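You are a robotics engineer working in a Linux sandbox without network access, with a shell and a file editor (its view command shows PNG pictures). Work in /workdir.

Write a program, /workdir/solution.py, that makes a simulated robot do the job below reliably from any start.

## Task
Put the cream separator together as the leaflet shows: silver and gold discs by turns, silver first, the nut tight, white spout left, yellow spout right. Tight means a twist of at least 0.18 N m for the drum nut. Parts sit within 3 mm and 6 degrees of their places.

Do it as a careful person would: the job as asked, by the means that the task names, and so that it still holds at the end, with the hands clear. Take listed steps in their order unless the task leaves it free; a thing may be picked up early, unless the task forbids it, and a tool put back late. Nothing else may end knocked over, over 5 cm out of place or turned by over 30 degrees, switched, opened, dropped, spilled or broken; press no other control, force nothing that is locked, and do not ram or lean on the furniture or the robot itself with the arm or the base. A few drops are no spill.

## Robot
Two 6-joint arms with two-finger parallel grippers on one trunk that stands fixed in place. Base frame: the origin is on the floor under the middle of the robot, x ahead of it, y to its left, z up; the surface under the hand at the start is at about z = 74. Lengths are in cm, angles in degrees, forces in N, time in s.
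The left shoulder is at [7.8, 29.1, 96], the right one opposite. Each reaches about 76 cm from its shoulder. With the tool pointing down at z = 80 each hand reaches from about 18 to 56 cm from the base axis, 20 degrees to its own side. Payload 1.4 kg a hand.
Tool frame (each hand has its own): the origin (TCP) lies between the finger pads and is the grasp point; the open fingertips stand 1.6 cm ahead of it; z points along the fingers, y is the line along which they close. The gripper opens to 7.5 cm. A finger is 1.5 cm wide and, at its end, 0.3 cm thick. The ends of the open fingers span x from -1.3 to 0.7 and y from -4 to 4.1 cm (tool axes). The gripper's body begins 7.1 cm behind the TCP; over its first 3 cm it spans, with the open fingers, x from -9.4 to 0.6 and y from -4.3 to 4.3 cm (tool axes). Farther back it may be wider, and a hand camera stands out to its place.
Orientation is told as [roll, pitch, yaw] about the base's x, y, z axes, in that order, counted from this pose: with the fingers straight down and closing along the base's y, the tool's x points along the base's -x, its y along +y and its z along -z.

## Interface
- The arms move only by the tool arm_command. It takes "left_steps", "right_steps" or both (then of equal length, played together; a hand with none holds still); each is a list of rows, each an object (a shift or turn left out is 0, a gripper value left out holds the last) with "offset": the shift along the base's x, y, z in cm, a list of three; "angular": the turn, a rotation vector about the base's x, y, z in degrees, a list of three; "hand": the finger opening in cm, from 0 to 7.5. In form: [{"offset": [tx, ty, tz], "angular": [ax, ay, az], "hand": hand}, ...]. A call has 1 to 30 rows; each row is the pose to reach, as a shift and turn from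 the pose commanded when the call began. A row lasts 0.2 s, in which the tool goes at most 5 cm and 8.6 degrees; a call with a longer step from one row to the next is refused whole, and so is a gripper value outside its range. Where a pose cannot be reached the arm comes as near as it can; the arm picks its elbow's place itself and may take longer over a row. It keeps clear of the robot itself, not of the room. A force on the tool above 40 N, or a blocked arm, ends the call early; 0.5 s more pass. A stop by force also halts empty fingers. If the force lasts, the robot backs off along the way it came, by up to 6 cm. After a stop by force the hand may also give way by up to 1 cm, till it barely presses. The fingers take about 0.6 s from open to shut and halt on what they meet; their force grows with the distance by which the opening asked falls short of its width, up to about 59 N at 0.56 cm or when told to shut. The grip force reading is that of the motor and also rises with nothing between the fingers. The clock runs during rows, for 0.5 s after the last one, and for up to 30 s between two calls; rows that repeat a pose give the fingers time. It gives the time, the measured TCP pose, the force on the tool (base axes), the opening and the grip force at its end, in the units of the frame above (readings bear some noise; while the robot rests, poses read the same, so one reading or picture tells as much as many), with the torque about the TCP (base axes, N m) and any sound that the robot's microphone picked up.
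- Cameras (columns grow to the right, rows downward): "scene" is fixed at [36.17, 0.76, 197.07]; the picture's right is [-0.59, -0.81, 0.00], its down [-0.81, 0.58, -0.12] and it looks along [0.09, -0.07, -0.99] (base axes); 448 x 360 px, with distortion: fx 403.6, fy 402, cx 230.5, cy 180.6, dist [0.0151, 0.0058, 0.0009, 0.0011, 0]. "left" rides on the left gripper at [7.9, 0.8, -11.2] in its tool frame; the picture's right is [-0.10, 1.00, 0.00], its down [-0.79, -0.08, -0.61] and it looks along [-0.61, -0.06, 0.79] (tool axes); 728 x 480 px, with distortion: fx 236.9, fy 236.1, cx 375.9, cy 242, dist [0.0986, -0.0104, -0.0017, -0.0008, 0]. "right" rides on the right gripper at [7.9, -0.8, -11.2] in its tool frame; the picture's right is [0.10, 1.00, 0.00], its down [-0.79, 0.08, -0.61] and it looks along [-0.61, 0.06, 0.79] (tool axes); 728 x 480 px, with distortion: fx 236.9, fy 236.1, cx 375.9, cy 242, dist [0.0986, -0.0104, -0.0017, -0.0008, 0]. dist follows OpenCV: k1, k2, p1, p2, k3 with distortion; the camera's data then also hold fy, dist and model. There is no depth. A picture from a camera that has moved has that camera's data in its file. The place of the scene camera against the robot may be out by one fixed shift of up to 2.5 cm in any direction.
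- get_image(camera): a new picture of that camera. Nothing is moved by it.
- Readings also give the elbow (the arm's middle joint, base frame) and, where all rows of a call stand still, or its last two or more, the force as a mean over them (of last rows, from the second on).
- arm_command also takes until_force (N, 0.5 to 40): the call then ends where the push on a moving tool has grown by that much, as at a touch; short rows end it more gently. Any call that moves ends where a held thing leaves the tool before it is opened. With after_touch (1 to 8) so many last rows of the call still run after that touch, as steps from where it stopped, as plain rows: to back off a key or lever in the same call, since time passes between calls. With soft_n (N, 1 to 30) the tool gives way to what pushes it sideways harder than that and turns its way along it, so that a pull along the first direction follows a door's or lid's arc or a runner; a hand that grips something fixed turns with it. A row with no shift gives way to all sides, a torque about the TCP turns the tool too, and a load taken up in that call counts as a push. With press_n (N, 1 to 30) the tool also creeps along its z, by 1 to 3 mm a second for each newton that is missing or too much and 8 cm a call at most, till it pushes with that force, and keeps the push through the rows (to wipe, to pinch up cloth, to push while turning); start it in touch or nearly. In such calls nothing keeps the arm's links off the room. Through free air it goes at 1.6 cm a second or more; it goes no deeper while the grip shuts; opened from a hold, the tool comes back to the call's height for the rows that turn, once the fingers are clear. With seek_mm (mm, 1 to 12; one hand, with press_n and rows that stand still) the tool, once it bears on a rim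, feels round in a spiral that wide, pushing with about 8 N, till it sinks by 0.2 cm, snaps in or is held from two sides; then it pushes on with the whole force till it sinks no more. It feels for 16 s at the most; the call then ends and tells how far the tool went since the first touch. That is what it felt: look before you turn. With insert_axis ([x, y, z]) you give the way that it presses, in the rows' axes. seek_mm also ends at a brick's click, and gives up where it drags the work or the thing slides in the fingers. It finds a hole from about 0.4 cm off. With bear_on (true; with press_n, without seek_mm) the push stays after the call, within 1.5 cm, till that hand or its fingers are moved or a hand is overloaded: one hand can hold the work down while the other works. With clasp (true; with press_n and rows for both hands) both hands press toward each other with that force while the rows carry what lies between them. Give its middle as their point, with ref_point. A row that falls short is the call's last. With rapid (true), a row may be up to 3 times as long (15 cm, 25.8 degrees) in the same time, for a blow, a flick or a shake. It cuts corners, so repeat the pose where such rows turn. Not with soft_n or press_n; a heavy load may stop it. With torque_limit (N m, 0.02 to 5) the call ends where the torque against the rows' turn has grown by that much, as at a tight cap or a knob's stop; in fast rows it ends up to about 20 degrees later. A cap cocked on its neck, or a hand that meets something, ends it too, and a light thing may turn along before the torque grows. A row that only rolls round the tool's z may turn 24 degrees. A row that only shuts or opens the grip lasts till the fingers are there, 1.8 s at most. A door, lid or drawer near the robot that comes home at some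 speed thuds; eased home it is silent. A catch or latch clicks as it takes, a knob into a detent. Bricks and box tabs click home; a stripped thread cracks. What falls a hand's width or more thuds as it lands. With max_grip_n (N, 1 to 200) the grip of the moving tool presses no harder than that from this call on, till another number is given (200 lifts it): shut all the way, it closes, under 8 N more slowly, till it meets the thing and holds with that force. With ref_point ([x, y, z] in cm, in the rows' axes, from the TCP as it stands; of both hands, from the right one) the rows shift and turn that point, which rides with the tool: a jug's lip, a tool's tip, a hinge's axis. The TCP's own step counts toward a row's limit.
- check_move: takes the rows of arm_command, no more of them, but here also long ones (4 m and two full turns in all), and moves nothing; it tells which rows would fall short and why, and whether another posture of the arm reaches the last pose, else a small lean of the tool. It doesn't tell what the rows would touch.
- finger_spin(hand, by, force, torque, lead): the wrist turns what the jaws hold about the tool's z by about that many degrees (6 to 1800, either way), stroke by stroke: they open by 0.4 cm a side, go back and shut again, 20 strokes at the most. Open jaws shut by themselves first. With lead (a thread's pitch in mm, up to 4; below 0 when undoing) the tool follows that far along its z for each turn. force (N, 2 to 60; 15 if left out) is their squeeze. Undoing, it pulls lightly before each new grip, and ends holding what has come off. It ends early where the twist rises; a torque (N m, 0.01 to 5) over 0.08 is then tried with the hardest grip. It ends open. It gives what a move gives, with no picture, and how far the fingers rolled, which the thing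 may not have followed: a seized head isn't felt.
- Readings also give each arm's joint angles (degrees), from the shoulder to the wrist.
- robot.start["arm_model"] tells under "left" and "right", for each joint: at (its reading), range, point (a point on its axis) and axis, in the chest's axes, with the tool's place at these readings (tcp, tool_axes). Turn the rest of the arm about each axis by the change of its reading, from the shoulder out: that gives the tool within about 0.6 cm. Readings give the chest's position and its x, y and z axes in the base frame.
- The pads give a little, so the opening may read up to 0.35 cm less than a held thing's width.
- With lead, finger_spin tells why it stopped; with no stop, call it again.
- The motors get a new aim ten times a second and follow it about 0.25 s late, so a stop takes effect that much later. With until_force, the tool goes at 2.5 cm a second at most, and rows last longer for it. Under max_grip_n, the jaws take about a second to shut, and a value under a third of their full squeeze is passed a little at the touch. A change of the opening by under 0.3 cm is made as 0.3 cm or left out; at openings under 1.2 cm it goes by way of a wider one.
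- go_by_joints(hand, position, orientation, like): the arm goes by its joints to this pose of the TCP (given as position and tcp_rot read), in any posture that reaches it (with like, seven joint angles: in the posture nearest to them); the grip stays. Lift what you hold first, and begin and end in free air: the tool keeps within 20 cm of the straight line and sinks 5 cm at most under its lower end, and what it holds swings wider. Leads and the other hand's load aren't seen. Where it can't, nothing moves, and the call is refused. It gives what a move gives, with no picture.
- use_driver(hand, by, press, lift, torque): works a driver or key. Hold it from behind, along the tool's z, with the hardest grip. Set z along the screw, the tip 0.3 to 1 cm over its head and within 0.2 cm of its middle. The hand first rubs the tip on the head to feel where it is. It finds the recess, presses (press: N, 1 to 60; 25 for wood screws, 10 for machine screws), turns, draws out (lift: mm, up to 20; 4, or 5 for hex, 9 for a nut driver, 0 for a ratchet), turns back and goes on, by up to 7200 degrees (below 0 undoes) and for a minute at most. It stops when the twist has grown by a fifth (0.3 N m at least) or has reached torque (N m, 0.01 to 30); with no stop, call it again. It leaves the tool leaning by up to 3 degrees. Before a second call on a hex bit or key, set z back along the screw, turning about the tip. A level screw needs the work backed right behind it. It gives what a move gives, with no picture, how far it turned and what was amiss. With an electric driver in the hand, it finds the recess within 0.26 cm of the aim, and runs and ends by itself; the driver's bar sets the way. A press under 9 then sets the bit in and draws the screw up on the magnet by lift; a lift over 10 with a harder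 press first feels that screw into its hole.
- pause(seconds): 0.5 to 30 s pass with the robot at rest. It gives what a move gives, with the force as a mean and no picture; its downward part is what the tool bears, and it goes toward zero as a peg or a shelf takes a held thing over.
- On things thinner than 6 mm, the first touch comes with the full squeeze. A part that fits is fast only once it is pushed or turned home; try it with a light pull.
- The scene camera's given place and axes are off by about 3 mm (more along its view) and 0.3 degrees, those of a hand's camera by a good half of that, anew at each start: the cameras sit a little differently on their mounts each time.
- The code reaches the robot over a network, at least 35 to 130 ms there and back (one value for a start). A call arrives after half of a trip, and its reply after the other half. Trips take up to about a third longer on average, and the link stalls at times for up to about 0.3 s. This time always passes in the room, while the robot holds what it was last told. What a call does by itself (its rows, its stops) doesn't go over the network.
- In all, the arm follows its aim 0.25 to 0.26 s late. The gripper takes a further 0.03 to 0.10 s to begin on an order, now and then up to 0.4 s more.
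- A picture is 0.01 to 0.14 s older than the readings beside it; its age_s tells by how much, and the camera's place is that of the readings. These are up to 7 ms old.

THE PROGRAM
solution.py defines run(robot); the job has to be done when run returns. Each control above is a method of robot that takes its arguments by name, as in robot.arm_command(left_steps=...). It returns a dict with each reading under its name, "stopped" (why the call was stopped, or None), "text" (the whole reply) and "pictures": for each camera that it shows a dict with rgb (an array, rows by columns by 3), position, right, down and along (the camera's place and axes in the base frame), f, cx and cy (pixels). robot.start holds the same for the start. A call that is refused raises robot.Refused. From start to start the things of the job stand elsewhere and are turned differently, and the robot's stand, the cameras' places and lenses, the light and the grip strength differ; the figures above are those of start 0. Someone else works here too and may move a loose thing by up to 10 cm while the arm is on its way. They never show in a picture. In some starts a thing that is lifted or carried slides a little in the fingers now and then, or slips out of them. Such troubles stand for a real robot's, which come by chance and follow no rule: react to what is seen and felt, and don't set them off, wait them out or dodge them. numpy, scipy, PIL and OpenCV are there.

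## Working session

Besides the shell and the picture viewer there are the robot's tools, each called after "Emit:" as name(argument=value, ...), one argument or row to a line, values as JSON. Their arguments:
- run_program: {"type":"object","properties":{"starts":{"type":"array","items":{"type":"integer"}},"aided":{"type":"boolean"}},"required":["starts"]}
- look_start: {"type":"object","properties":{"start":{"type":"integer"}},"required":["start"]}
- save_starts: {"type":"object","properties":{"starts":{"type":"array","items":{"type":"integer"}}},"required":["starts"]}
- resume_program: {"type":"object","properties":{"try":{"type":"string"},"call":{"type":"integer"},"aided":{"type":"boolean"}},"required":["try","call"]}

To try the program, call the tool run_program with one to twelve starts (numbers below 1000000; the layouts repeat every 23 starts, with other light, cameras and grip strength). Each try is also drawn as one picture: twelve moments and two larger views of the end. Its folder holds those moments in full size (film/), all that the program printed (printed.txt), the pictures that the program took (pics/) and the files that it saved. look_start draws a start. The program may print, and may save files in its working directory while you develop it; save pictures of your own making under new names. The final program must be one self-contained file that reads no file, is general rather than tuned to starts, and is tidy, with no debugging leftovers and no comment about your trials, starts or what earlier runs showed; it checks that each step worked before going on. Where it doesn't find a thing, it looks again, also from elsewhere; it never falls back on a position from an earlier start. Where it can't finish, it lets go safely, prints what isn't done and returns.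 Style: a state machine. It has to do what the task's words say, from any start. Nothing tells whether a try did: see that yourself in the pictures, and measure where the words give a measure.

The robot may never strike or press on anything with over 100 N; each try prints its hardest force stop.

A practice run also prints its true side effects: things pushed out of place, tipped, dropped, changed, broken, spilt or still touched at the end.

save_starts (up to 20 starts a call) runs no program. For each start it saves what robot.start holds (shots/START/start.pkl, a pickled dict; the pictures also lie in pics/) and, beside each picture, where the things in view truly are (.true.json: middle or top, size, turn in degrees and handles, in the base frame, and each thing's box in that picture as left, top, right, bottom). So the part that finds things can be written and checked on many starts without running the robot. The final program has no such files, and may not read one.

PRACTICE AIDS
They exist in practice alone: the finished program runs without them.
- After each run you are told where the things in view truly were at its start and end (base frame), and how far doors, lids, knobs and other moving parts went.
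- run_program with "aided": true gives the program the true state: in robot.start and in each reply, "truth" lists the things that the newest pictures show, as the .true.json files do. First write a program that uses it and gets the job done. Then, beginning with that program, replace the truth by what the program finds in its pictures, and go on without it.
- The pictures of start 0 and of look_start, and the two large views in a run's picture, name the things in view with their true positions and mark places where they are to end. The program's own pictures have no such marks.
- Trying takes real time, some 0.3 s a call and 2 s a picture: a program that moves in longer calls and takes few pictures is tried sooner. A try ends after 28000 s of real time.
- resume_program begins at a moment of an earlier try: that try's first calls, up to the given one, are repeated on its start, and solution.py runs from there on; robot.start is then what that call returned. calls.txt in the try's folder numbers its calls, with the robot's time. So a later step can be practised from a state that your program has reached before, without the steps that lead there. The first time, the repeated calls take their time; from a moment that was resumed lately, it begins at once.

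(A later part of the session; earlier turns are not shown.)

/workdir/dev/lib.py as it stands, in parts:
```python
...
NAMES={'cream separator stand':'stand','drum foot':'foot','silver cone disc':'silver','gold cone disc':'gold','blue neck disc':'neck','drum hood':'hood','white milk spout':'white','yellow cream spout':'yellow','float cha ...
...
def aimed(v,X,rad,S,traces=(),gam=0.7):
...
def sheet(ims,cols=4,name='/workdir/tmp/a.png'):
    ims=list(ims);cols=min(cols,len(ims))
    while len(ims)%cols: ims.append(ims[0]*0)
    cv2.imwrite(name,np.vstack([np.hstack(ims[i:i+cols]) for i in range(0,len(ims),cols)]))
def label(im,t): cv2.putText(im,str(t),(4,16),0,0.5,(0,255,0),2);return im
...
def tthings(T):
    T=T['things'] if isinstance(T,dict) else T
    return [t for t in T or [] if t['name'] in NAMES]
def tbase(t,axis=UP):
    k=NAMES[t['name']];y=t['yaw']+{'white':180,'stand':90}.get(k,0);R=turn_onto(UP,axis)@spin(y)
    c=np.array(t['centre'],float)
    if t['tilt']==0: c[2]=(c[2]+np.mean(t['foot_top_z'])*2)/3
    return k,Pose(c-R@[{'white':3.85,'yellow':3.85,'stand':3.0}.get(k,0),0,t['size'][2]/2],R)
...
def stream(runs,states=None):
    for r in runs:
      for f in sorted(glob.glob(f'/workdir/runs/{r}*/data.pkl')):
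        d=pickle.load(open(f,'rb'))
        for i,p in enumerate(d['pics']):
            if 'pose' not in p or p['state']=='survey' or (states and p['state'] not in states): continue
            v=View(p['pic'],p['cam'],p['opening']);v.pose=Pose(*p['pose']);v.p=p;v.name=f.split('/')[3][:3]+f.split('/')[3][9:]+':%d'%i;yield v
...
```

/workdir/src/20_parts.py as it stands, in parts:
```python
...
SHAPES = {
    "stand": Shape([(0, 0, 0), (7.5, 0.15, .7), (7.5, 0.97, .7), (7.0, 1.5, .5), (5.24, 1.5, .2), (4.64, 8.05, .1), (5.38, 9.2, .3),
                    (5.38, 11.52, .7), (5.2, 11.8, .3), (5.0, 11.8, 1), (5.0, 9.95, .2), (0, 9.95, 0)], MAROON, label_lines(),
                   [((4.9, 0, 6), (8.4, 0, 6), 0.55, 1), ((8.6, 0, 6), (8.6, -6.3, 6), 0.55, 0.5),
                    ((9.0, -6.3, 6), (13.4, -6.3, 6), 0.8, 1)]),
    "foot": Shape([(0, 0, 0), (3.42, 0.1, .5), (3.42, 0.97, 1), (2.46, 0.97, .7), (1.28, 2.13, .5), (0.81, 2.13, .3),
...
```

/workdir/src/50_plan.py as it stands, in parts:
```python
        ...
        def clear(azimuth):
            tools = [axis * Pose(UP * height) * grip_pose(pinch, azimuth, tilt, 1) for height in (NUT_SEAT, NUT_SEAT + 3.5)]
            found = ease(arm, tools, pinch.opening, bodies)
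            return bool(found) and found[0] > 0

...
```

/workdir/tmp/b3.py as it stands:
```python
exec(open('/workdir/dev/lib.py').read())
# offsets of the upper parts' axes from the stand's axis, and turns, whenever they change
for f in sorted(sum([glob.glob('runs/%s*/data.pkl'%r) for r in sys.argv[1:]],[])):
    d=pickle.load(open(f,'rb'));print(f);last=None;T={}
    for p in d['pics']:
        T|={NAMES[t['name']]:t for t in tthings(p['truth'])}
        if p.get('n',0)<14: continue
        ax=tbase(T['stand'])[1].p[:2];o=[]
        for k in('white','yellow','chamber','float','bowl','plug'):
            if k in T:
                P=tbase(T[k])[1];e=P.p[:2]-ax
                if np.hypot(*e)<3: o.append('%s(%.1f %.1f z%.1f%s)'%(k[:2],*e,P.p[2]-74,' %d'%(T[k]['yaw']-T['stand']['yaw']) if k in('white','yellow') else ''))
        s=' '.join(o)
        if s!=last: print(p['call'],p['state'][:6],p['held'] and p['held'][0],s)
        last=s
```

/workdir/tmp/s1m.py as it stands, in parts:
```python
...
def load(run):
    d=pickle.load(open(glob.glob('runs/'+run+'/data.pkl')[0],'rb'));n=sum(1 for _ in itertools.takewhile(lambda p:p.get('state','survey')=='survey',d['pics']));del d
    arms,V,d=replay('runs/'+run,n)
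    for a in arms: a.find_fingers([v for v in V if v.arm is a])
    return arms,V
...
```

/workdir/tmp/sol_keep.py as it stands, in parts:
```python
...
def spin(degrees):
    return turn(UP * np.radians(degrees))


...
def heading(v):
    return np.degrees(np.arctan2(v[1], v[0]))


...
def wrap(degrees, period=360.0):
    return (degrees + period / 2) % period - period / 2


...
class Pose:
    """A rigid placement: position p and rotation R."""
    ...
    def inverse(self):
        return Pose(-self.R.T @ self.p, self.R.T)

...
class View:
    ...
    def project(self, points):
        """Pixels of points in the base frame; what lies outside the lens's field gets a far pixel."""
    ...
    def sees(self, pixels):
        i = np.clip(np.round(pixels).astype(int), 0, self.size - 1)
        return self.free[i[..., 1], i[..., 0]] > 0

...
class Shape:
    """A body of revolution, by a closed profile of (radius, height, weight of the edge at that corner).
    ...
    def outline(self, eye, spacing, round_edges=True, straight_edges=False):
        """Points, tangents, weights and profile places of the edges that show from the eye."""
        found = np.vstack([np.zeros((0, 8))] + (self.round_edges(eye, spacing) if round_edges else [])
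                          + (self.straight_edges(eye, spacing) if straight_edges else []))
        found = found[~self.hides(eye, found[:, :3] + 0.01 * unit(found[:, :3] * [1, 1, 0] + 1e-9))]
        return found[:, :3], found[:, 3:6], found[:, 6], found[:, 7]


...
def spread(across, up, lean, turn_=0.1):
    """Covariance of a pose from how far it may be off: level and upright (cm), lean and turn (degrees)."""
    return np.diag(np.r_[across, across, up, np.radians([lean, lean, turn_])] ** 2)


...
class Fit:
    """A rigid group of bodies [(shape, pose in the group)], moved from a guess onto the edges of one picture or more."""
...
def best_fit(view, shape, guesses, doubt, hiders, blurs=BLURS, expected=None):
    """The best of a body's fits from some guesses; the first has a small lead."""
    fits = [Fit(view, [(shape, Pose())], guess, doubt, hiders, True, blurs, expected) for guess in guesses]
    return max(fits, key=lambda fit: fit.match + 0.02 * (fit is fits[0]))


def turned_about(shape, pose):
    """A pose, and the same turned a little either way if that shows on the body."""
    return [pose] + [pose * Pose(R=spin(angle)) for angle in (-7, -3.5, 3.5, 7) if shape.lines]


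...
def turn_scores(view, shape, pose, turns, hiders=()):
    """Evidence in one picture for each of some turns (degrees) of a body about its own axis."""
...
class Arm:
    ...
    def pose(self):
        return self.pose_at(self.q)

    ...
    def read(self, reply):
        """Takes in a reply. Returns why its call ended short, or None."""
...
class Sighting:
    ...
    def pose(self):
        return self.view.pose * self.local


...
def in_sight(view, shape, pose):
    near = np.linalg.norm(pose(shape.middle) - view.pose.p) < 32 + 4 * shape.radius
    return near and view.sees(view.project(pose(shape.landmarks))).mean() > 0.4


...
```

```bash
cd /workdir; export OMP_NUM_THREADS=1 OPENBLAS_NUM_THREADS=1; cat > tmp/y2.py <<'E'
exec(open('/workdir/dev/lib.py').read())
import re
for f in sorted(sum([glob.glob('runs/%s*/data.pkl'%r) for r in sys.argv[1:]],[])):
    d=pickle.load(open(f,'rb'));T={};log=open(f[:-8]+'log.txt').read();o=[];last=None
    for p in d['pics']:
        T|={NAMES[t['name']]:t for t in tthings(p.get('truth'))}
        if 'things' in p and p['n']>=1 and p['state'] not in('survey','move_stand') and 'stand' in T:
            S=[heading(t[2][:,0]) for t in p['things'] if t[0]=='stand'][0]
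            s=(int(T['stand']['yaw']+90),round(float(S),1))
            if s!=last: o.append('%s%d %s'%(p['state'][:5],p['n'],s))
            last=s
    print(f[5:-9],re.findall(r'stroke (left|right)',log)[-1:],*o[:6])
E
python tmp/y2.py 042 043 046; sed -n '/678 pick white/,/pick yellow/p' runs/046_start47/log.txt | grep -E "hand|held|seen|placed" | cut -c1-120; python - <<'E'
import pickle
d=pickle.load(open('/workdir/runs/046_start47/data.pkl','rb'))
print([(i,p['call'],p['state']) for i,p in enumerate(d['pics']) if 678<p['call']<720])
E
```

```text
042_start26 ['right'] pick1 (-1, -2.5)
042_start27 ['left'] pick1 (0, -1.7)
042_start29 ['right'] pick1 (2, -0.3)
042_start36 ['right'] pick1 (-1, -2.0)
042_start38 ['right'] pick1 (-2, -1.3)
043_start12 ['right'] pick1 (2, 0.0)
043_start14 ['right'] pick1 (2, 1.8)
043_start16 ['right'] pick1 (1, -0.6)
043_start20 ['left'] pick1 (4, 1.6)
043_start49 ['right'] pick1 (-1, -0.1)
043_start9 ['right'] pick1 (1, -0.3)
046_start23 ['right'] pick1 (3, 1.7)
046_start28 ['right'] pick1 (-2, -1.2)
046_start35 ['right'] pick1 (3, 1.4)
046_start47 ['left'] pick1 (1, -0.3)
046_start48 ['right'] pick1 (0, -2.5)
046_start52 ['right'] pick1 (-1, -0.7)
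682   seen white [0.01 0.09 0.1 ] m 0.64 lean 1.0
684   seen white [-0.02 -0.09 -0.03] m 0.61 lean 1.0
689   held m 0.63 w 450 shown 0.77
689   in hand [0.04 0.01 0.  ] [ 1.34 -1.54  1.1 ] o 0.30
693   held m 0.59 w 451 shown 0.77
693   in hand [ 0. -0.  0.] [ 0.1  -0.    0.02] o 0.30
695   held m 0.59 w 451 shown 0.77
695   in hand [ 0.  0. -0.] [0.   0.   0.01] o 0.30
704   held m 0.62 w 390 shown 0.67
704   in hand [ 0.   -0.    0.01] [ 0.03  0.03 -0.05] o 0.30
709   held m 0.61 w 322 shown 0.56
709   in hand [ 0.01 -0.    0.13] [-0.45  0.29 -0.26] o 0.30
711   held m 0.61 w 323 shown 0.56
711   in hand [-0. -0.  0.] [ 0.01 -0.02 -0.01] o 0.30
715 placed white [ 0.08  0.08 -0.11] lean 0.5 off -1.8 m 0.65 w 354
717 placed white [ 0.04  0.05 -0.09] lean 0.6 off -3.8 m 0.67 w 284
719 placed white [ 0.06 -0.01 -0.01] lean 0.1 off -2.8 m 0.70 w 254
[(139, 682, 'pick'), (140, 684, 'pick'), (141, 689, 'pick'), (142, 693, 'line_up'), (143, 695, 'line_up'), (144, 704, 'lower'), (145, 709, 'centre'), (146, 711, 'centre'), (147, 715, 'check'), (148, 717, 'check'), (149, 719, 'check')]
```

```bash
cd /workdir; export OMP_NUM_THREADS=1 OPENBLAS_NUM_THREADS=1; cat > tmp/y3.py <<'E'
exec(open('/workdir/dev/lib.py').read())
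ims=[]
for v in stream(['046_start47']):
    i=int(v.name.split(':')[1])
    if i in (141,142):
        p=v.p;P=Pose(*p['tool'])*Pose(*p['held'][1:]);sh=SHAPES['white']
        turns=np.arange(-8,8.1,1.)
        fits=[Fit(v,[(sh,Pose())],P*Pose(R=spin(a)),spread(0.05,0.1,1,0.1),turned=True,blurs=(1.3,.9,.8)) for a in turns]
        print(i,*['%d:%.3f'%(a,f.match) for a,f in zip(turns,fits)]);print(turn_scores(v,sh,P,turns).round(0))
        im=cv2.resize((255*(v.rgb[0:300,:,::-1]/255.)**.8).astype(np.uint8),None,fx=1.7,fy=1.7,interpolation=cv2.INTER_CUBIC)
        for u in (fits[8].traces[0].pixels+.5)*1.7-.5: cv2.circle(im,(int(u[0]*8),int(u[1]*8)),7,(255,0,255),-1,cv2.LINE_AA,3)
        ims.append(im)
sheet(ims,1)
E
python tmp/y3.py
```

```text
141 -8:0.524 -7:0.524 -6:0.524 -5:0.524 -4:0.524 -3:0.524 -2:0.524 -1:0.524 0:0.524 1:0.524 2:0.524 3:0.524 4:0.524 5:0.524 6:0.524 7:0.524 8:0.524
[0. 0. 0. 0. 0. 0. 0. 0. 0. 0. 0. 0. 0. 0. 0. 0. 0.]
142 -8:0.593 -7:0.593 -6:0.593 -5:0.593 -4:0.593 -3:0.593 -2:0.593 -1:0.593 0:0.593 1:0.593 2:0.593 3:0.593 4:0.593 5:0.593 6:0.593 7:0.593 8:0.593
[0. 0. 0. 0. 0. 0. 0. 0. 0. 0. 0. 0. 0. 0. 0. 0. 0.]
```

View /workdir/tmp/a.png

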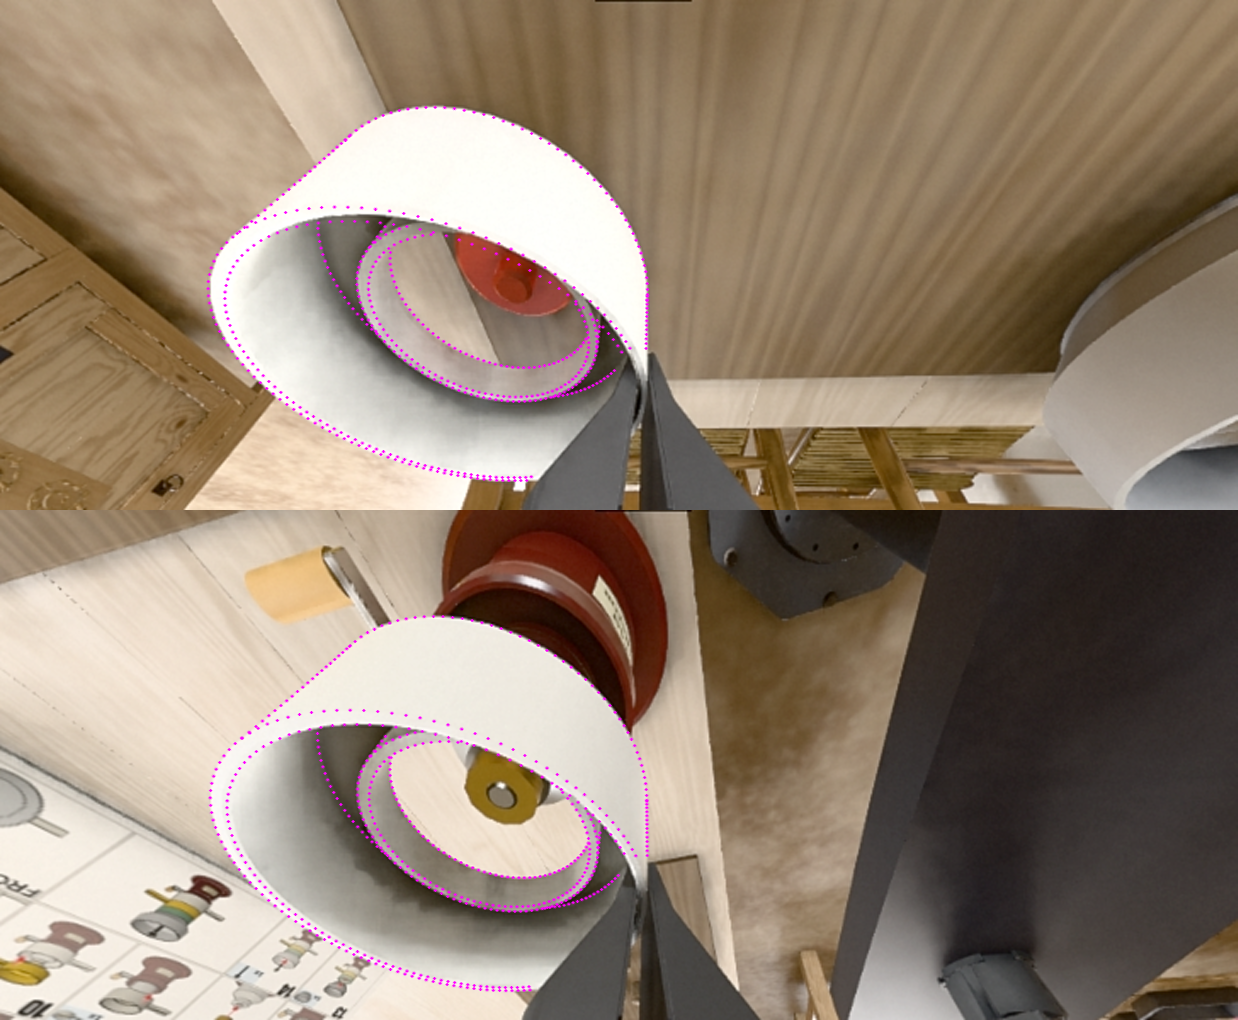

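```bash
cd /workdir; export OMP_NUM_THREADS=1 OPENBLAS_NUM_THREADS=1; cat > tmp/y4.py <<'E'
exec(open('/workdir/dev/lib.py').read())
# stand's turn from single pictures against the truth
out={}
for v in stream(sys.argv[1:]):
    p=v.p;T={NAMES[t['name']]:t for t in tthings(p['truth'])}
    if 'stand' not in T or not(p['n']in(1,14,15) or p['n']==13 and p['held']): continue
    if p['state']=='move_stand': out.setdefault(v.name.split(':')[0],[]).clear() if False else None
    S=[Pose(t[1],t[2]) for t in p['things'] if t[0]=='stand'][0];true=T['stand']['yaw']+90
    if abs(wrap(S.yaw-true))>4 or abs(true)>6: continue
    hid=[(SHAPES[t[0]],Pose(t[1],t[2])) for t in p['things'] if t[0]!='stand' and np.linalg.norm(t[1]-S.p)<25]
    if p['held']: hid.append((SHAPES[p['held'][0]],Pose(*p['tool'])*Pose(*p['held'][1:])))
    if not in_sight(v,SHAPES['stand'],S): continue
    f=best_fit(v,SHAPES['stand'],turned_about(SHAPES['stand'],S),spread(0.4,0.2,0.4,4),hid)
    sd=np.degrees(f.doubt[5,5]**.5)
    if sd<2 and f.match>.4: out.setdefault(v.name.split(':')[0],[]).append('%s%s%d:%.1f(%.1f)'%(p['cam'][0],p['state'][:2],p['n'],f.pose.yaw-true,sd))
for k,o in out.items(): print(k,*o)
E
python tmp/y4.py 046 043_start20 043_start9; cat > tmp/y5.py <<'E'
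exec(open('/workdir/dev/lib.py').read())
for f in sorted(sum([glob.glob('runs/%s*/data.pkl'%r) for r in sys.argv[1:]],[])):
    d=pickle.load(open(f,'rb'));T={NAMES[t['name']]:t for t in tthings(d['start']['truth'])}
    p=[p for p in d['pics'] if p['state']!='survey'][0]
    print(f[5:-9],*['%s %.1f'%(t[0],wrap(heading(t[2][:,0])-tbase(T[t[0]])[1].yaw,SHAPES[t[0]].period)) for t in p['things'] if t[0] in('white','yellow','stand','foot') and t[0] in T])
E
python tmp/y5.py 042 043 046
```

```text
04623 lli1:-0.7(0.3) lli1:-0.7(0.3) lli1:-0.7(0.3) lce1:-0.7(0.3) lch14:-0.8(0.3) rre14:-1.0(0.2) rru14:-1.1(0.2) rru14:-0.9(0.1) rru14:-1.0(0.1) rru14:-1.0(0.1) rru14:-0.9(0.1) rru14:-0.9(0.1) rru14:-1.0(0.1) rru14:-1.0(0.1) rru14:-0.9(0.1) rru14:-0.9(0.1) rru14:-0.9(0.1) rru14:-0.9(0.1) rru14:-1.0(0.1) rru14:-0.9(0.1) rru14:-0.9(0.1) rru14:-1.0(0.1) rru14:-1.0(0.1) rti14:-0.9(0.1) rti14:-0.9(0.1) rpi14:1.0(0.2) rpi14:0.9(0.2) rpi14:-2.5(0.2) rli14:1.1(0.2) rli14:1.0(0.2) rlo14:1.2(0.2) rce14:1.2(0.2) rch15:1.2(0.2) rch15:-0.1(0.5) rpi15:-1.9(0.1) rpi15:-1.2(0.2) rpi15:-2.1(0.1) rli15:0.3(0.5) rlo15:0.1(0.5) rce15:0.2(0.4)
04628 rmo1:-1.1(0.4) rmo1:-2.3(0.3) rmo1:-1.3(0.2) rmo1:-1.1(0.2) lpi1:-0.6(0.6) lpi1:-0.4(0.5) lpi1:-0.4(0.5) lli1:-0.7(0.3) lli1:-0.9(0.3) lce1:-0.9(0.3) lli13:0.2(1.2) lli13:0.6(1.4) lch14:-1.1(0.3) rre14:1.5(0.2) rru14:1.4(0.2) rru14:-0.4(0.1) rru14:-1.1(0.1) rru14:2.3(0.1) rru14:0.3(0.1) rru14:-0.4(0.1) rru14:0.3(0.1) rru14:0.4(0.1) rru14:-0.6(0.1) rru14:-1.1(0.1) rru14:0.3(0.1) rru14:-0.5(0.1) rru14:0.3(0.1) rru14:-0.5(0.1) rru14:-0.4(0.1) rru14:0.4(0.1) rru14:2.1(0.1) rru14:-1.0(0.1) rti14:0.3(0.1) rti14:0.4(0.1) rli14:1.0(0.2) rlo14:1.3(0.1) rce14:0.6(0.1) rch15:1.2(0.1) rch15:0.2(0.7) rpi15:0.9(0.5) rli15:2.1(0.2) rli15:2.1(0.3) rlo15:1.3(0.2) rce15:1.4(0.2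)
04635 rmo1:-4.0(0.5) rmo1:1.8(0.3) rmo1:1.2(0.2) rmo1:1.1(0.1) rmo1:0.2(0.4) rmo1:-2.2(0.3) rmo1:-0.1(0.2) rmo1:-0.3(0.2) rmo1:-0.7(0.4) rmo1:-2.4(0.3) lpi1:-1.0(0.6) lpi1:-1.0(0.5) lpi1:-1.3(0.5) lli1:-0.9(0.3) lli1:-0.9(0.3) lce1:-1.0(0.3) lch14:-0.9(0.3) rre14:-1.6(0.2) rru14:-1.6(0.2) rru14:-1.5(0.2) rru14:-1.5(0.2) rru14:-1.4(0.2) rru14:-1.5(0.2) rru14:-1.5(0.2) rru14:-1.5(0.2) rru14:-1.5(0.2) rru14:-1.5(0.1) rru14:-1.6(0.2) rru14:-1.5(0.1) rru14:-1.5(0.1) rru14:-1.5(0.1) rru14:-1.8(0.1) rru14:-0.9(0.2) rru14:-1.5(0.1) rru14:-1.5(0.1) rti14:-1.5(0.1) rti14:-1.5(0.1) rpi14:-4.2(0.9) rpi14:-2.9(1.3) rli14:0.3(0.2) rlo14:-1.9(0.2) rce14:1.0(0.2) rch15:0.9(0.2) rch15:0.2(0.6) rpi15:-2.2(0.2) rli15:-0.4(0.5) rlo15:-0.5(0.5) rce15:-0.3(0.5)
04647 lmo1:-1.9(0.5) lmo1:-0.6(0.5) lpi1:-1.4(0.3) lse1:-1.6(1.3) lse1:-1.3(0.2) lse1:-1.5(0.6) lli1:-0.7(0.4) lli1:-0.7(0.4) lce1:-0.9(0.4) lli13:-0.8(0.4) lch14:-1.7(0.3) rre14:-1.4(0.3) rru14:-0.7(0.3) rru14:0.9(0.3) rru14:-1.2(0.3) rru14:-1.5(0.3) rru14:-1.6(0.3) rru14:-0.5(0.3) rru14:-1.6(0.3) rru14:-1.2(0.3) rru14:-1.2(0.3) rru14:-1.6(0.3) rru14:-1.4(0.2) rru14:-0.6(0.3) rru14:-1.4(0.3) rru14:-1.4(0.3) rru14:-1.4(0.2) rru14:-1.3(0.3) rru14:-1.1(0.3) rru14:-1.4(0.3) rti14:-1.5(0.2) rti14:-1.5(0.3) rpi14:0.6(0.3) rpi14:0.9(0.3) rpi14:0.7(0.3) rli14:1.1(0.1) rli14:1.0(0.1) rlo14:0.8(0.1) rce14:1.1(0.1) rce14:1.0(0.1) rch15:0.8(0.2) rch15:0.1(0.6) rch15:0.6(0.3) rpi15:-3.8(0.4) rli15:0.6(0.3) rlo15:0.7(0.2) rce15:0.8(0.2)
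04648 rmo1:0.1(0.4) rmo1:0.3(0.3) lpi1:-1.9(0.5) lpi1:-2.0(0.5) lli1:-1.7(0.3) lli1:-1.8(0.3) lli1:-1.9(0.3) lli1:-2.0(0.3) lce1:-2.0(0.3) lli13:-0.6(1.2) lli13:1.2(1.6) lch14:-2.3(0.3) rre14:-0.9(0.2) rru14:-0.9(0.2) rru14:-2.4(0.2) rru14:-2.3(0.2) rru14:-2.5(0.2) rru14:-2.5(0.2) rru14:-2.4(0.2) rru14:-2.4(0.2) rru14:-2.5(0.2) rru14:-2.4(0.2) rru14:-2.4(0.2) rru14:-2.5(0.2) rru14:-2.6(0.2) rru14:-2.5(0.2) rru14:-2.3(0.2) rru14:-2.5(0.2) rru14:-2.5(0.2) rti14:-2.4(0.2) rti14:-2.4(0.2) rpi14:-6.4(0.4) rpi14:0.1(0.2) rpi14:0.0(0.2) rpi14:0.6(1.5) rpi14:1.0(1.3) rpi14:0.4(1.4) rli14:-1.7(0.3) rlo14:-1.6(0.4) rce14:-1.6(0.4) rch15:-1.6(0.5) rch15:-1.2(0.6) rli15:0.6(0.3) rlo15:0.1(0.2) rce15:-0.0(0.2)
04652 rmo1:1.1(0.4) rmo1:1.2(0.3) lpi1:4.0(0.6) lpi1:4.0(0.5) lpi1:4.7(0.5) lli1:-1.6(0.2) lli1:-1.6(0.2) lce1:-1.5(0.2) lch14:-1.0(0.3) rre14:-0.0(0.2) rru14:0.0(0.2) rru14:-0.1(0.2) rru14:-0.1(0.1) rru14:-0.0(0.2) rru14:-0.1(0.1) rru14:-0.1(0.1) rru14:-0.1(0.1) rru14:-0.1(0.1) rru14:-0.1(0.1) rru14:-0.0(0.1) rru14:-0.3(0.1) rru14:-0.0(0.1) rru14:-0.1(0.1) rru14:-1.5(0.1) rru14:0.0(0.1) rru14:-1.6(0.1) rti14:-1.6(0.1) rru14:-0.1(0.1) rti14:-0.0(0.1) rti14:-0.0(0.1) rpi14:-3.9(0.9) rpi14:-0.3(1.2) rpi14:-2.3(1.0) rli14:0.7(0.2) rlo14:0.8(0.2) rce14:0.8(0.2) rch15:0.8(0.2) rch15:-0.4(0.6) rpi15:-2.5(0.2) rpi15:-3.0(0.2) rpi15:-2.8(0.2) rli15:-0.3(0.5) rlo15:-0.5(0.5) rce15:-0.5(0.5)
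04320 rmo1:1.1(0.3) rmo1:-0.2(0.3) lmo1:-1.4(0.2) lmo1:2.4(0.4) lmo1:-1.2(0.5) lpi1:-2.0(0.7) lpi1:-2.0(0.7) lpi1:-2.1(0.6) lli1:-1.0(0.3) lli1:-0.9(0.3) lce1:-1.1(0.3) lli13:-1.1(0.4) lli13:-1.2(0.5) lch14:-1.5(0.3) rre14:-1.7(0.2) rru14:-1.9(0.2) rru14:-9.1(0.2) rru14:-1.6(0.2) rru14:-1.7(0.1) rru14:-1.7(0.1) rru14:-1.8(0.1) rru14:-1.6(0.1) rru14:-1.7(0.1) rru14:-1.7(0.1) rru14:-1.7(0.1) rru14:-1.7(0.1) rru14:-1.6(0.1) rru14:-1.6(0.1) rru14:-1.7(0.1) rru14:-1.7(0.1) rru14:-1.7(0.1) rru14:-1.8(0.1) rru14:-1.7(0.1) rti14:-1.7(0.1) rti14:-1.6(0.1) rpi14:4.8(1.3) rpi14:-5.8(1.2) rli14:-2.0(0.2) rlo14:-1.8(0.2) rce14:-1.6(0.2) rch15:0.5(0.2) rch15:-0.8(0.6) rpi15:-2.2(0.2) rli15:-1.0(0.5) rlo15:-1.2(0.5) rce15:-0.9(0.5) rce15:-0.8(0.4)
0439 rmo1:-0.7(0.4) rmo1:1.7(0.1) rmo1:2.1(0.1) rmo1:0.3(0.5) rmo1:0.8(0.3) lpi1:-1.1(0.7) lpi1:-1.3(0.5) lpi1:-1.6(0.6) lli1:1.3(0.3) lli1:-1.5(0.3) lce1:-1.7(0.3) lch14:-1.4(0.3) rre14:-1.6(0.2) rru14:-1.8(0.2) rru14:-1.4(0.2) rru14:-1.4(0.2) rru14:-1.5(0.2) rru14:-1.5(0.2) rru14:-1.5(0.2) rru14:-1.4(0.2) rru14:-1.5(0.1) rru14:-1.5(0.1) rru14:-1.4(0.1) rru14:-1.5(0.1) rru14:-1.5(0.1) rru14:-1.5(0.1) rru14:-1.4(0.1) rru14:-1.5(0.1) rru14:-1.3(0.1) rru14:-1.5(0.1) rti14:-1.5(0.1) rti14:-1.4(0.1) rpi14:3.7(1.0) rpi14:6.5(1.4) rpi14:4.6(1.3) rli14:0.4(0.3) rli14:0.5(0.2) rlo14:0.7(0.2) rce14:0.7(0.2) rch15:0.6(0.2) rch15:-0.3(0.5) rpi15:0.3(0.5) rli15:1.0(0.3) rli15:1.1(0.2) rlo15:0.7(0.2) rce15:0.6(0.2)
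042_start26 yellow 1.2 white 0.1 foot -1.1 stand 0.8
042_start27 yellow 1.0 white -1.0 foot 0.1 stand 0.3
042_start29 yellow 0.1 white -1.1 foot -0.1 stand -0.5
042_start36 yellow -0.4 white -1.3 foot -1.0 stand -2.4
042_start38 yellow 1.1 white -0.1 foot 0.6 stand -0.9
043_start12 yellow -0.9 white 0.3 foot 0.9 stand -1.7
043_start14 yellow 0.2 white 0.0 foot 1.2 stand 0.9
043_start16 yellow -1.1 white 0.6 foot 1.3 stand -1.5
043_start20 yellow -1.3 white -0.0 foot 1.3 stand -0.1
043_start49 yellow 0.6 white 0.0 foot -0.6 stand 0.2
043_start9 yellow 0.8 white -0.0 foot 1.2 stand -0.3
046_start23 yellow -1.1 white -0.0 foot -1.0 stand 1.0
046_start28 yellow -0.7 white -0.2 foot -1.0 stand 0.6
046_start35 yellow -0.3 white 0.7 foot 0.8 stand -1.0
046_start47 yellow -0.4 white -0.3 foot -1.0 stand 0.7
046_start48 yellow -1.0 white -1.3 foot 1.0 stand -0.6
046_start52 yellow 0.7 white -1.1 foot -0.1 stand -0.1
```

```bash
cd /workdir; export OMP_NUM_THREADS=1 OPENBLAS_NUM_THREADS=1; cat > tmp/y6.py <<'E'
exec(open('/workdir/dev/lib.py').read())
items=[]
for v in stream(['046','043_start20','043_start9','043_start14']):
    p=v.p;T={NAMES[t['name']]:t for t in tthings(p['truth'])}
    if 'stand' not in T or p['state'] not in('move_stand','line_up','check') or p['n'] not in (1,14,15): continue
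    S=[Pose(t[1],t[2]) for t in p['things'] if t[0]=='stand'][0];true=T['stand']['yaw']+90
    if abs(wrap(S.yaw-true))>5 or np.linalg.norm(tbase(T['stand'])[1].p-S.p)>1: continue
    hid=[(SHAPES[t[0]],Pose(t[1],t[2])) for t in p['things'] if t[0]!='stand' and np.linalg.norm(t[1]-S.p)<25]
    if p['held']: hid.append((SHAPES[p['held'][0]],Pose(*p['tool'])*Pose(*p['held'][1:])))
    S=Pose(S.p,spin(true))
    if not in_sight(v,SHAPES['stand'],S) or not v.sees(v.project(S([[9,-6.3,6],[13.4,-6.3,6]]))).all(): continue
    f=Fit(v,[(SHAPES['stand'],Pose())],S,spread(0.4,0.2,0.4,0.01),hid)
    if f.match>.55: v.p=None;items.append((v,f.pose,hid,v.name+p['state'][:3]))
print(len(items));pickle.dump([(v.__dict__|{'pose':(v.pose.p,v.pose.R)},P.p,P.R,n) for v,P,h,n in items[:0]],open('tmp/x.pkl','wb'))
ims=[]
for v,P,h,n in items[::max(len(items)//12,1)][:12]:
    l,_,w,_=SHAPES['stand'].outline(P.inverse()(v.pose.p),0.4,False,True)
    ims.append(label(aimed(v,P((9.5,-3.5,6)),6,330,[P(l)]),n))
sheet(ims,4)
import builtins
def test(sh):
    e=[];m=[]
    for v,P,h,n in items:
        f=best_fit(v,sh,turned_about(sh,P*Pose(R=spin(1.))),spread(0.1,0.1,0.2,4),h)
        if np.degrees(f.doubt[5,5]**.5)<1: e.append(wrap(f.pose.yaw-P.yaw));m.append(f.match)
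    e=np.array(e);return 'n %d mean %.2f med %.2f sd %.2f mad %.2f m %.3f'%(len(e),e.mean(),np.median(e),e.std(),np.median(abs(e-np.median(e))),np.mean(m))
sh=SHAPES['stand']
for r in (0.8,0.95,1.05,1.15):
    s=Shape(sh.profile,sh.colour,sh.lines,sh.rods[:2]+[((9.0,-6.3,6),(13.4,-6.3,6),r,1)]);print(r,test(s))
E
python tmp/y6.py
```

```text
166
0.8 n 166 mean 0.10 med 0.14 sd 1.10 mad 0.85 m 0.697
0.95 n 166 mean -0.35 med -0.41 sd 0.81 mad 0.52 m 0.698
1.05 n 166 mean -0.20 med -0.26 sd 0.56 mad 0.34 m 0.700
1.15 n 166 mean -0.12 med -0.14 sd 0.54 mad 0.31 m 0.697
```

View /workdir/tmp/a.png

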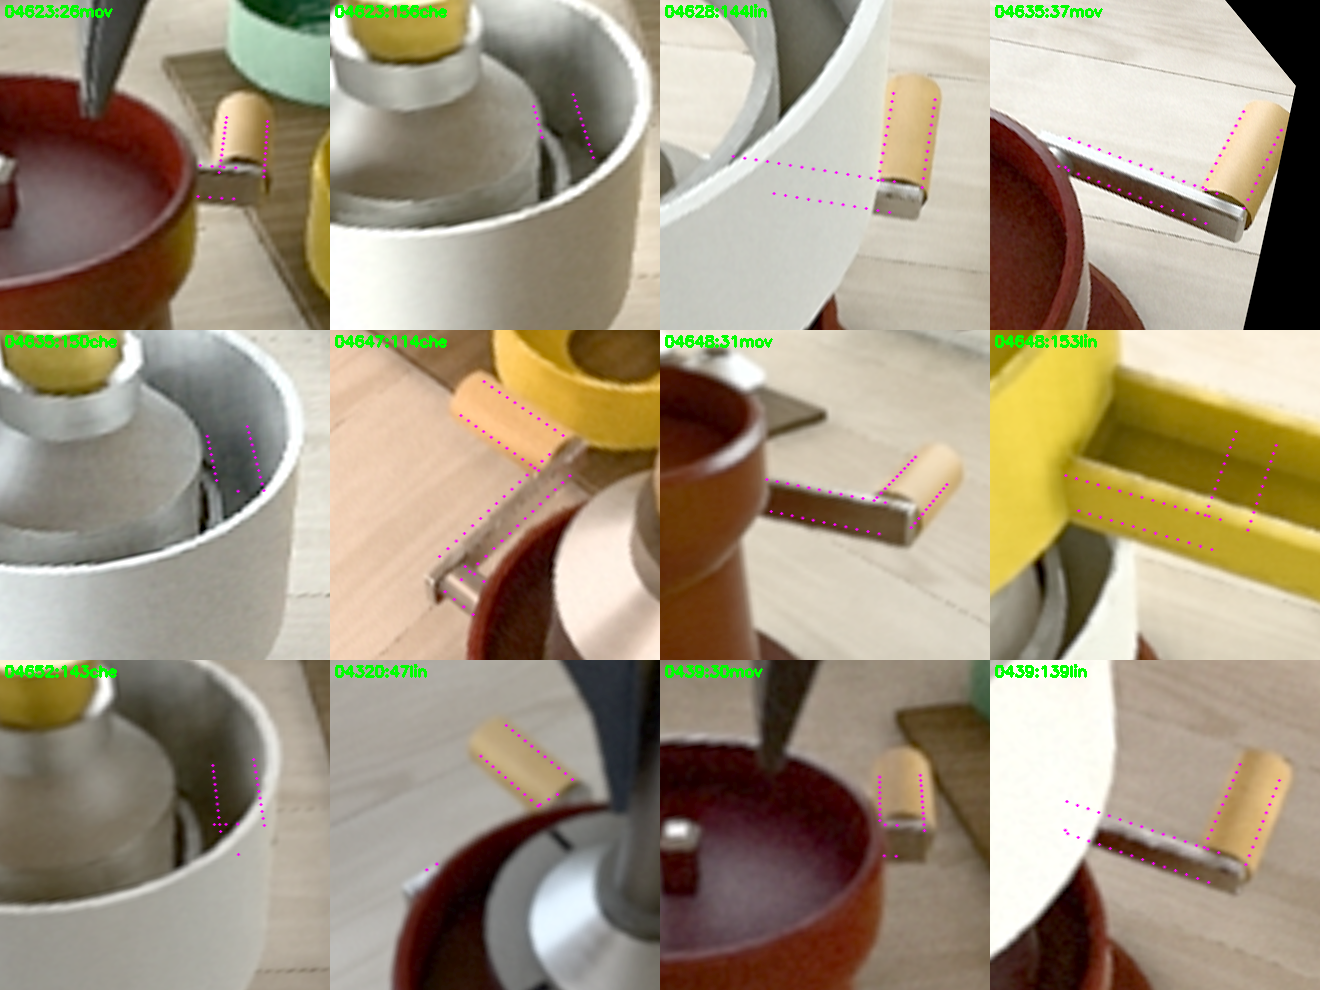

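```bash
cd /workdir; export OMP_NUM_THREADS=1 OPENBLAS_NUM_THREADS=1; python tmp/b3.py 046_start35 046_start52 046_start23| cut -c1-130 | grep -vE "line_u|lower "; for s in 35; do sed -n '/pick chamber/,$p' runs/046_start$s/log.txt | grep -E "pick |lowered|placed|MISSED|lined|felt| low " | cut -c1-110; done
```

```text
runs/046_start23/data.pkl
542 check None 
756 centre white wh(-0.1 -0.1 z11.1 -2)
760 check None wh(0.1 -0.1 z11.0 -2)
787 centre yellow wh(0.1 -0.1 z11.0 -2) ye(-0.0 0.0 z15.9 0)
813 centre chamber wh(0.1 -0.1 z11.0 -2) ye(-0.1 -0.1 z15.9 0) ch(-0.1 -0.1 z19.8)
872 centre bowl wh(0.1 -0.1 z11.0 -2) ye(-0.1 0.0 z15.9 0) ch(-0.0 0.1 z19.8)
876 check None wh(0.1 -0.1 z11.0 -2) ye(-0.0 -0.1 z15.9 0) ch(-0.0 -0.0 z19.8)
runs/046_start35/data.pkl
553 check None 
732 centre white wh(-0.1 0.1 z11.0 -2)
763 centre yellow wh(-0.1 0.1 z11.0 -2) ye(-0.0 0.0 z16.2 -1)
767 check None wh(-0.1 0.1 z11.0 -2) ye(-0.0 0.0 z15.9 -1)
789 centre chamber wh(-0.1 0.1 z11.0 -2) ye(-0.1 0.0 z15.9 -1) ch(-0.2 -0.0 z19.9)
793 check None wh(-0.1 0.1 z11.0 -2) ye(-0.2 0.0 z15.9 0) ch(-0.2 -0.0 z19.8)
874 centre bowl wh(-0.1 0.1 z11.0 -2) ye(-0.1 0.0 z15.9 -1) ch(-0.2 0.1 z19.8)
runs/046_start52/data.pkl
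529 check None 
724 centre white wh(-0.2 0.1 z11.1 0)
728 check None wh(-0.2 -0.0 z11.0 0)
754 centre yellow wh(-0.2 -0.0 z11.0 0) ye(-0.1 0.1 z16.1 1)
758 check None wh(-0.2 -0.0 z11.0 0) ye(-0.1 0.1 z15.9 1)
780 centre chamber wh(-0.2 -0.0 z11.0 0) ye(-0.2 0.2 z15.9 1) ch(-0.3 0.1 z20.0)
784 check None wh(-0.2 -0.0 z11.0 0) ye(-0.2 0.2 z15.9 1) ch(-0.3 0.1 z19.8)
797 pick float wh(-0.2 0.1 z11.0 0) ye(-0.2 0.3 z16.4 2) ch(-0.2 0.5 z20.1)
811 centre float wh(-0.1 0.1 z11.0 1) ye(-0.1 0.1 z15.9 2) ch(-0.2 0.1 z19.8)
845 centre bowl wh(-0.1 0.1 z11.0 1) ye(-0.1 0.1 z15.9 2) ch(-0.2 0.0 z19.8)
847 centre bowl wh(-0.1 0.1 z11.0 1) ye(-0.1 0.2 z15.9 2) ch(-0.0 0.2 z19.8)
862 centre bowl wh(-0.1 0.1 z11.0 1) ye(-0.1 0.2 z15.9 2) ch(-0.0 0.1 z19.8)
866 centre bowl wh(-0.1 0.1 z11.0 1) ye(-0.1 0.2 z15.9 2) ch(-0.1 0.0 z19.8)
769 pick chamber right [ 69.67 -28.21  74.51] tilt 45.00 
783   lined [-0.05  0.09 -0.06] lean 0.76
785   low 20.96 [-0.17 -0.1  20.73] [ 0.1 -0.3 -0.1]
786   low 20.61 [-0.18 -0.08 20.51] [ 0.6  0.3 -0.1]
787   low 20.27 [-0.08 -0.11 20.2 ] [0.7 0.  0.7]
788   low 19.92 [-0.1  -0.16 19.8 ] [-0.3 -0.1 -0.5]
788   felt 0.00
789 lowered chamber [-0.08 -0.01  0.06] proud 0.10 lean 0.5 [-0.3 -0.1 -0.5]
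793 placed chamber [-0.07 -0.05 -0.01] lean 0.9 off 0.0 m 0.77 w 336
793 STATE pick 17 pic 165
793 pick float right [ 40.07 -27.56  74.92] tilt 15.00 
808   lined [-0.09 -0.16  0.06] lean 0.82
810   low 23.45 [-0.04 -0.01 23.42] [ 1.6  0.5 -0.3]
811   low 22.30 [ 0.06  0.02 22.45] [ 0.5 -0.1  1.1]
812   lined [0.   0.09 0.05] lean 0.19
815   low 22.07 [-0.08  0.01 22.17] [1.7 0.2 1.1]
816   low 21.69 [-0.02  0.02 21.75] [1.1 0.2 1.2]
817   low 21.30 [-0.03  0.04 21.3 ] [1.6 0.5 0.3]
818   low 20.92 [-0.1   0.02 20.82] [1.1 0.2 1.9]
818   felt 0.02
819 lowered float [-0.04 -0.05  0.  ] proud 0.06 lean 1.3 [1.1 0.2 1.9]
823 placed float [-0.05 -0.06  0.13] lean 0.5 off 0.0 m 0.74 w 99
823 STATE pick 18 pic 172
823 pick bowl right [ 73.92 -51.18  74.51] tilt 70.00 ASIDE
841   low 3.17 [-0.25  0.2   3.15] [ 0.1 -0.7 -1.8]
842   low 2.74 [-0.21  0.14  2.7 ] [-2.5  0.4 -1.2]
843   low 2.31 [-0.16  0.03  2.28] [ 0.8 -0.2 -1.6]
844   low 1.88 [-0.12  0.05  1.82] [-0.8  0.1 -1.6]
845   low 1.45 [-0.16  0.07  1.39] [-0.3  0.4 -0.5]
846   low 1.02 [-0.15  0.13  0.96] [-2.  -0.3 -0.6]
847   low 0.59 [-0.11  0.05  0.55] [-0.8 -0.1 -0.6]
848   low 0.16 [-0.11  0.    0.19] [-1.7  0.7 -1.3]
849   low -0.27 [0.24 0.02 0.03] [-1.  -0.9  1.4]
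850   low -0.70 [ 0.46  0.02 -0.05] [-2.8 -0.9  4.4]
850   felt -0.05
853 STATE pick 18 pic 175
853 pick bowl right [ 51.29 -29.84  74.78] tilt 25.00 
868   lined [-0.24  0.17  0.07] lean 0.57
870   low 24.26 [-0.14  0.06 24.28] [ 0.  -0.1 -1.5]
871   low 23.91 [-0.19  0.04 24.06] [ 1.7  0.9 -0.1]
872   low 23.57 [-0.12  0.05 23.59] [ 1.1  0.9 -1.4]
873   low 23.22 [-0.07  0.01 23.2 ] [-1.2  0.5 -2. ]
873   felt 0.10
874 lowered bowl [-0.06  0.01  0.05] proud 0.10 lean 0.6 [-1.2  0.5 -2. ]
878 placed bowl [-0.07 -0.02  0.09] lean 0.8 off 0.0 m 0.82 w 406
878 STATE pick 19 pic 181
878 pick plug right [ 39.8  -36.3   74.96] tilt 35.00 
893   lined [ 0.12  0.3  -0.03] lean 0.33
895   lined [-0.15 -0.01 -0.07] lean 0.56
897   low 27.62 [-0.21 -0.11 27.64] [0.6 0.4 1. ]
898   low 26.43 [-0.29 -0.11 26.37] [1.5 0.2 0.7]
899   low 25.25 [-0.02 -0.07 25.31] [1.9 1.1 1.5]
903 placed plug [-0.    0.03  0.03] lean 0.5 off 0.0 m 0.78 w 78
905 placed plug [ 0.03 -0.03 -0.  ] lean 0.2 off 0.0 m 0.79 w 90
```

```bash
cd /workdir; grep -n -B14 -A12 "the fingers didn't\|STATE recover" runs/046_start23/log.txt | sed -n 1,45p | cut -c1-130
```

```text
308-372   low 18.32 [-0.04  0.07 18.37] [ 0.  -0.1  1.3]
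309-373   low 17.23 [-0.11  0.15 17.21] [ 0.  -1.1 -0.2]
310-374   low 16.14 [-0.07 -0.   16.11] [0.  0.  0.7]
311-375   low 15.05 [-0.03  0.06 14.98] [0.2 0.  1.4]
312-375 STATE let_go 9 pic 84
313-378 STATE check 10 pic 84
314-379   stack [-0.14 -0.13 -0.  ] lean 0.5 m 0.72 w 338 [0.02 0.03 0.03]
315-379 placed gold [-0.01  0.   -0.06] lean 0.4 off 0.0 m 0.74 w 86
316-379 STATE choose 10 pic 85
317-379 STATE pick 10 pic 85
318-379 pick silver left [62.7  14.92 76.05] tilt 35.00 
319-383   seen silver [-0.03 -0.07 -0.24] m 0.65 lean 0.4
320-386   seen silver [-0.01  0.08  0.01] m 0.66 lean 0.5
321-387   at grip [-0.95  0.27  0.74] stopped in row 10 (left hand): the force on the tool changed by as much as was asked; the co
322:387 STATE recover 10 pic 87
323-390 STATE choose 10 pic 87
324-390 STATE pick 10 pic 87
325-390 pick silver left [62.66 14.93 75.82] tilt 35.00 
326:395 STATE recover 10 pic 88
327-397 STATE choose 10 pic 88
328-397 STATE search 10 pic 88
329-405 refound silver [62.72 15.09 75.96] [ 0.02 -0.    1.  ] from [62.66 14.93 75.82]
330-409 STATE choose 10 pic 94
331-409 STATE pick 10 pic 94
332-409 pick silver left [62.53 14.9  75.87] tilt 35.00 
333-413   seen silver [ 0.14  0.01 -0.08] m 0.65 lean 1.3
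334-415   seen silver [-0.09 -0.25  0.01] m 0.65 lean 1.2
335-416   at grip [-0.04  0.05  0.  ] None
336-417   width 5.49
337-420   held m 0.51 w 92 shown 0.78
338-420   in hand [-0.06 -0.12 -0.13] [0.29 6.17 0.72] o 5.49
--
382-459   low 14.39 [-0.1  -0.07 14.57] [-1.3  0.2  6.6]
383-459   felt -0.08
384-459 STATE centre 11 pic 104
385-460   held m 0.78 w 74 shown 0.60
386-460   in hand [-0.01 -0.01 -0.  ] [-0.08 -0.18  0.13] o 2.46
387-460   stack [-0.23 -0.12 -0.16] lean 0.4 m 0.72 w 328 [0.02 0.03 0.02]
388-460 lowered neck [ 0.05 -0.02  0.05] proud 0.07 lean 0.3 [-1.3  0.2  6.6]
389-460 STATE let_go 11 pic 105
390-463 STATE check 12 pic 105
391-464   stack [-0.02 -0.05 -0.03] lean 0.5 m 0.72 w 297 [0.03 0.03 0.04]
392-464 placed neck [0.   0.03 0.06] lean 1.3 off 0.0 m 0.78 w 84
393-464 STATE choose 12 pic 106
394-464 STATE pick 12 pic 106
```

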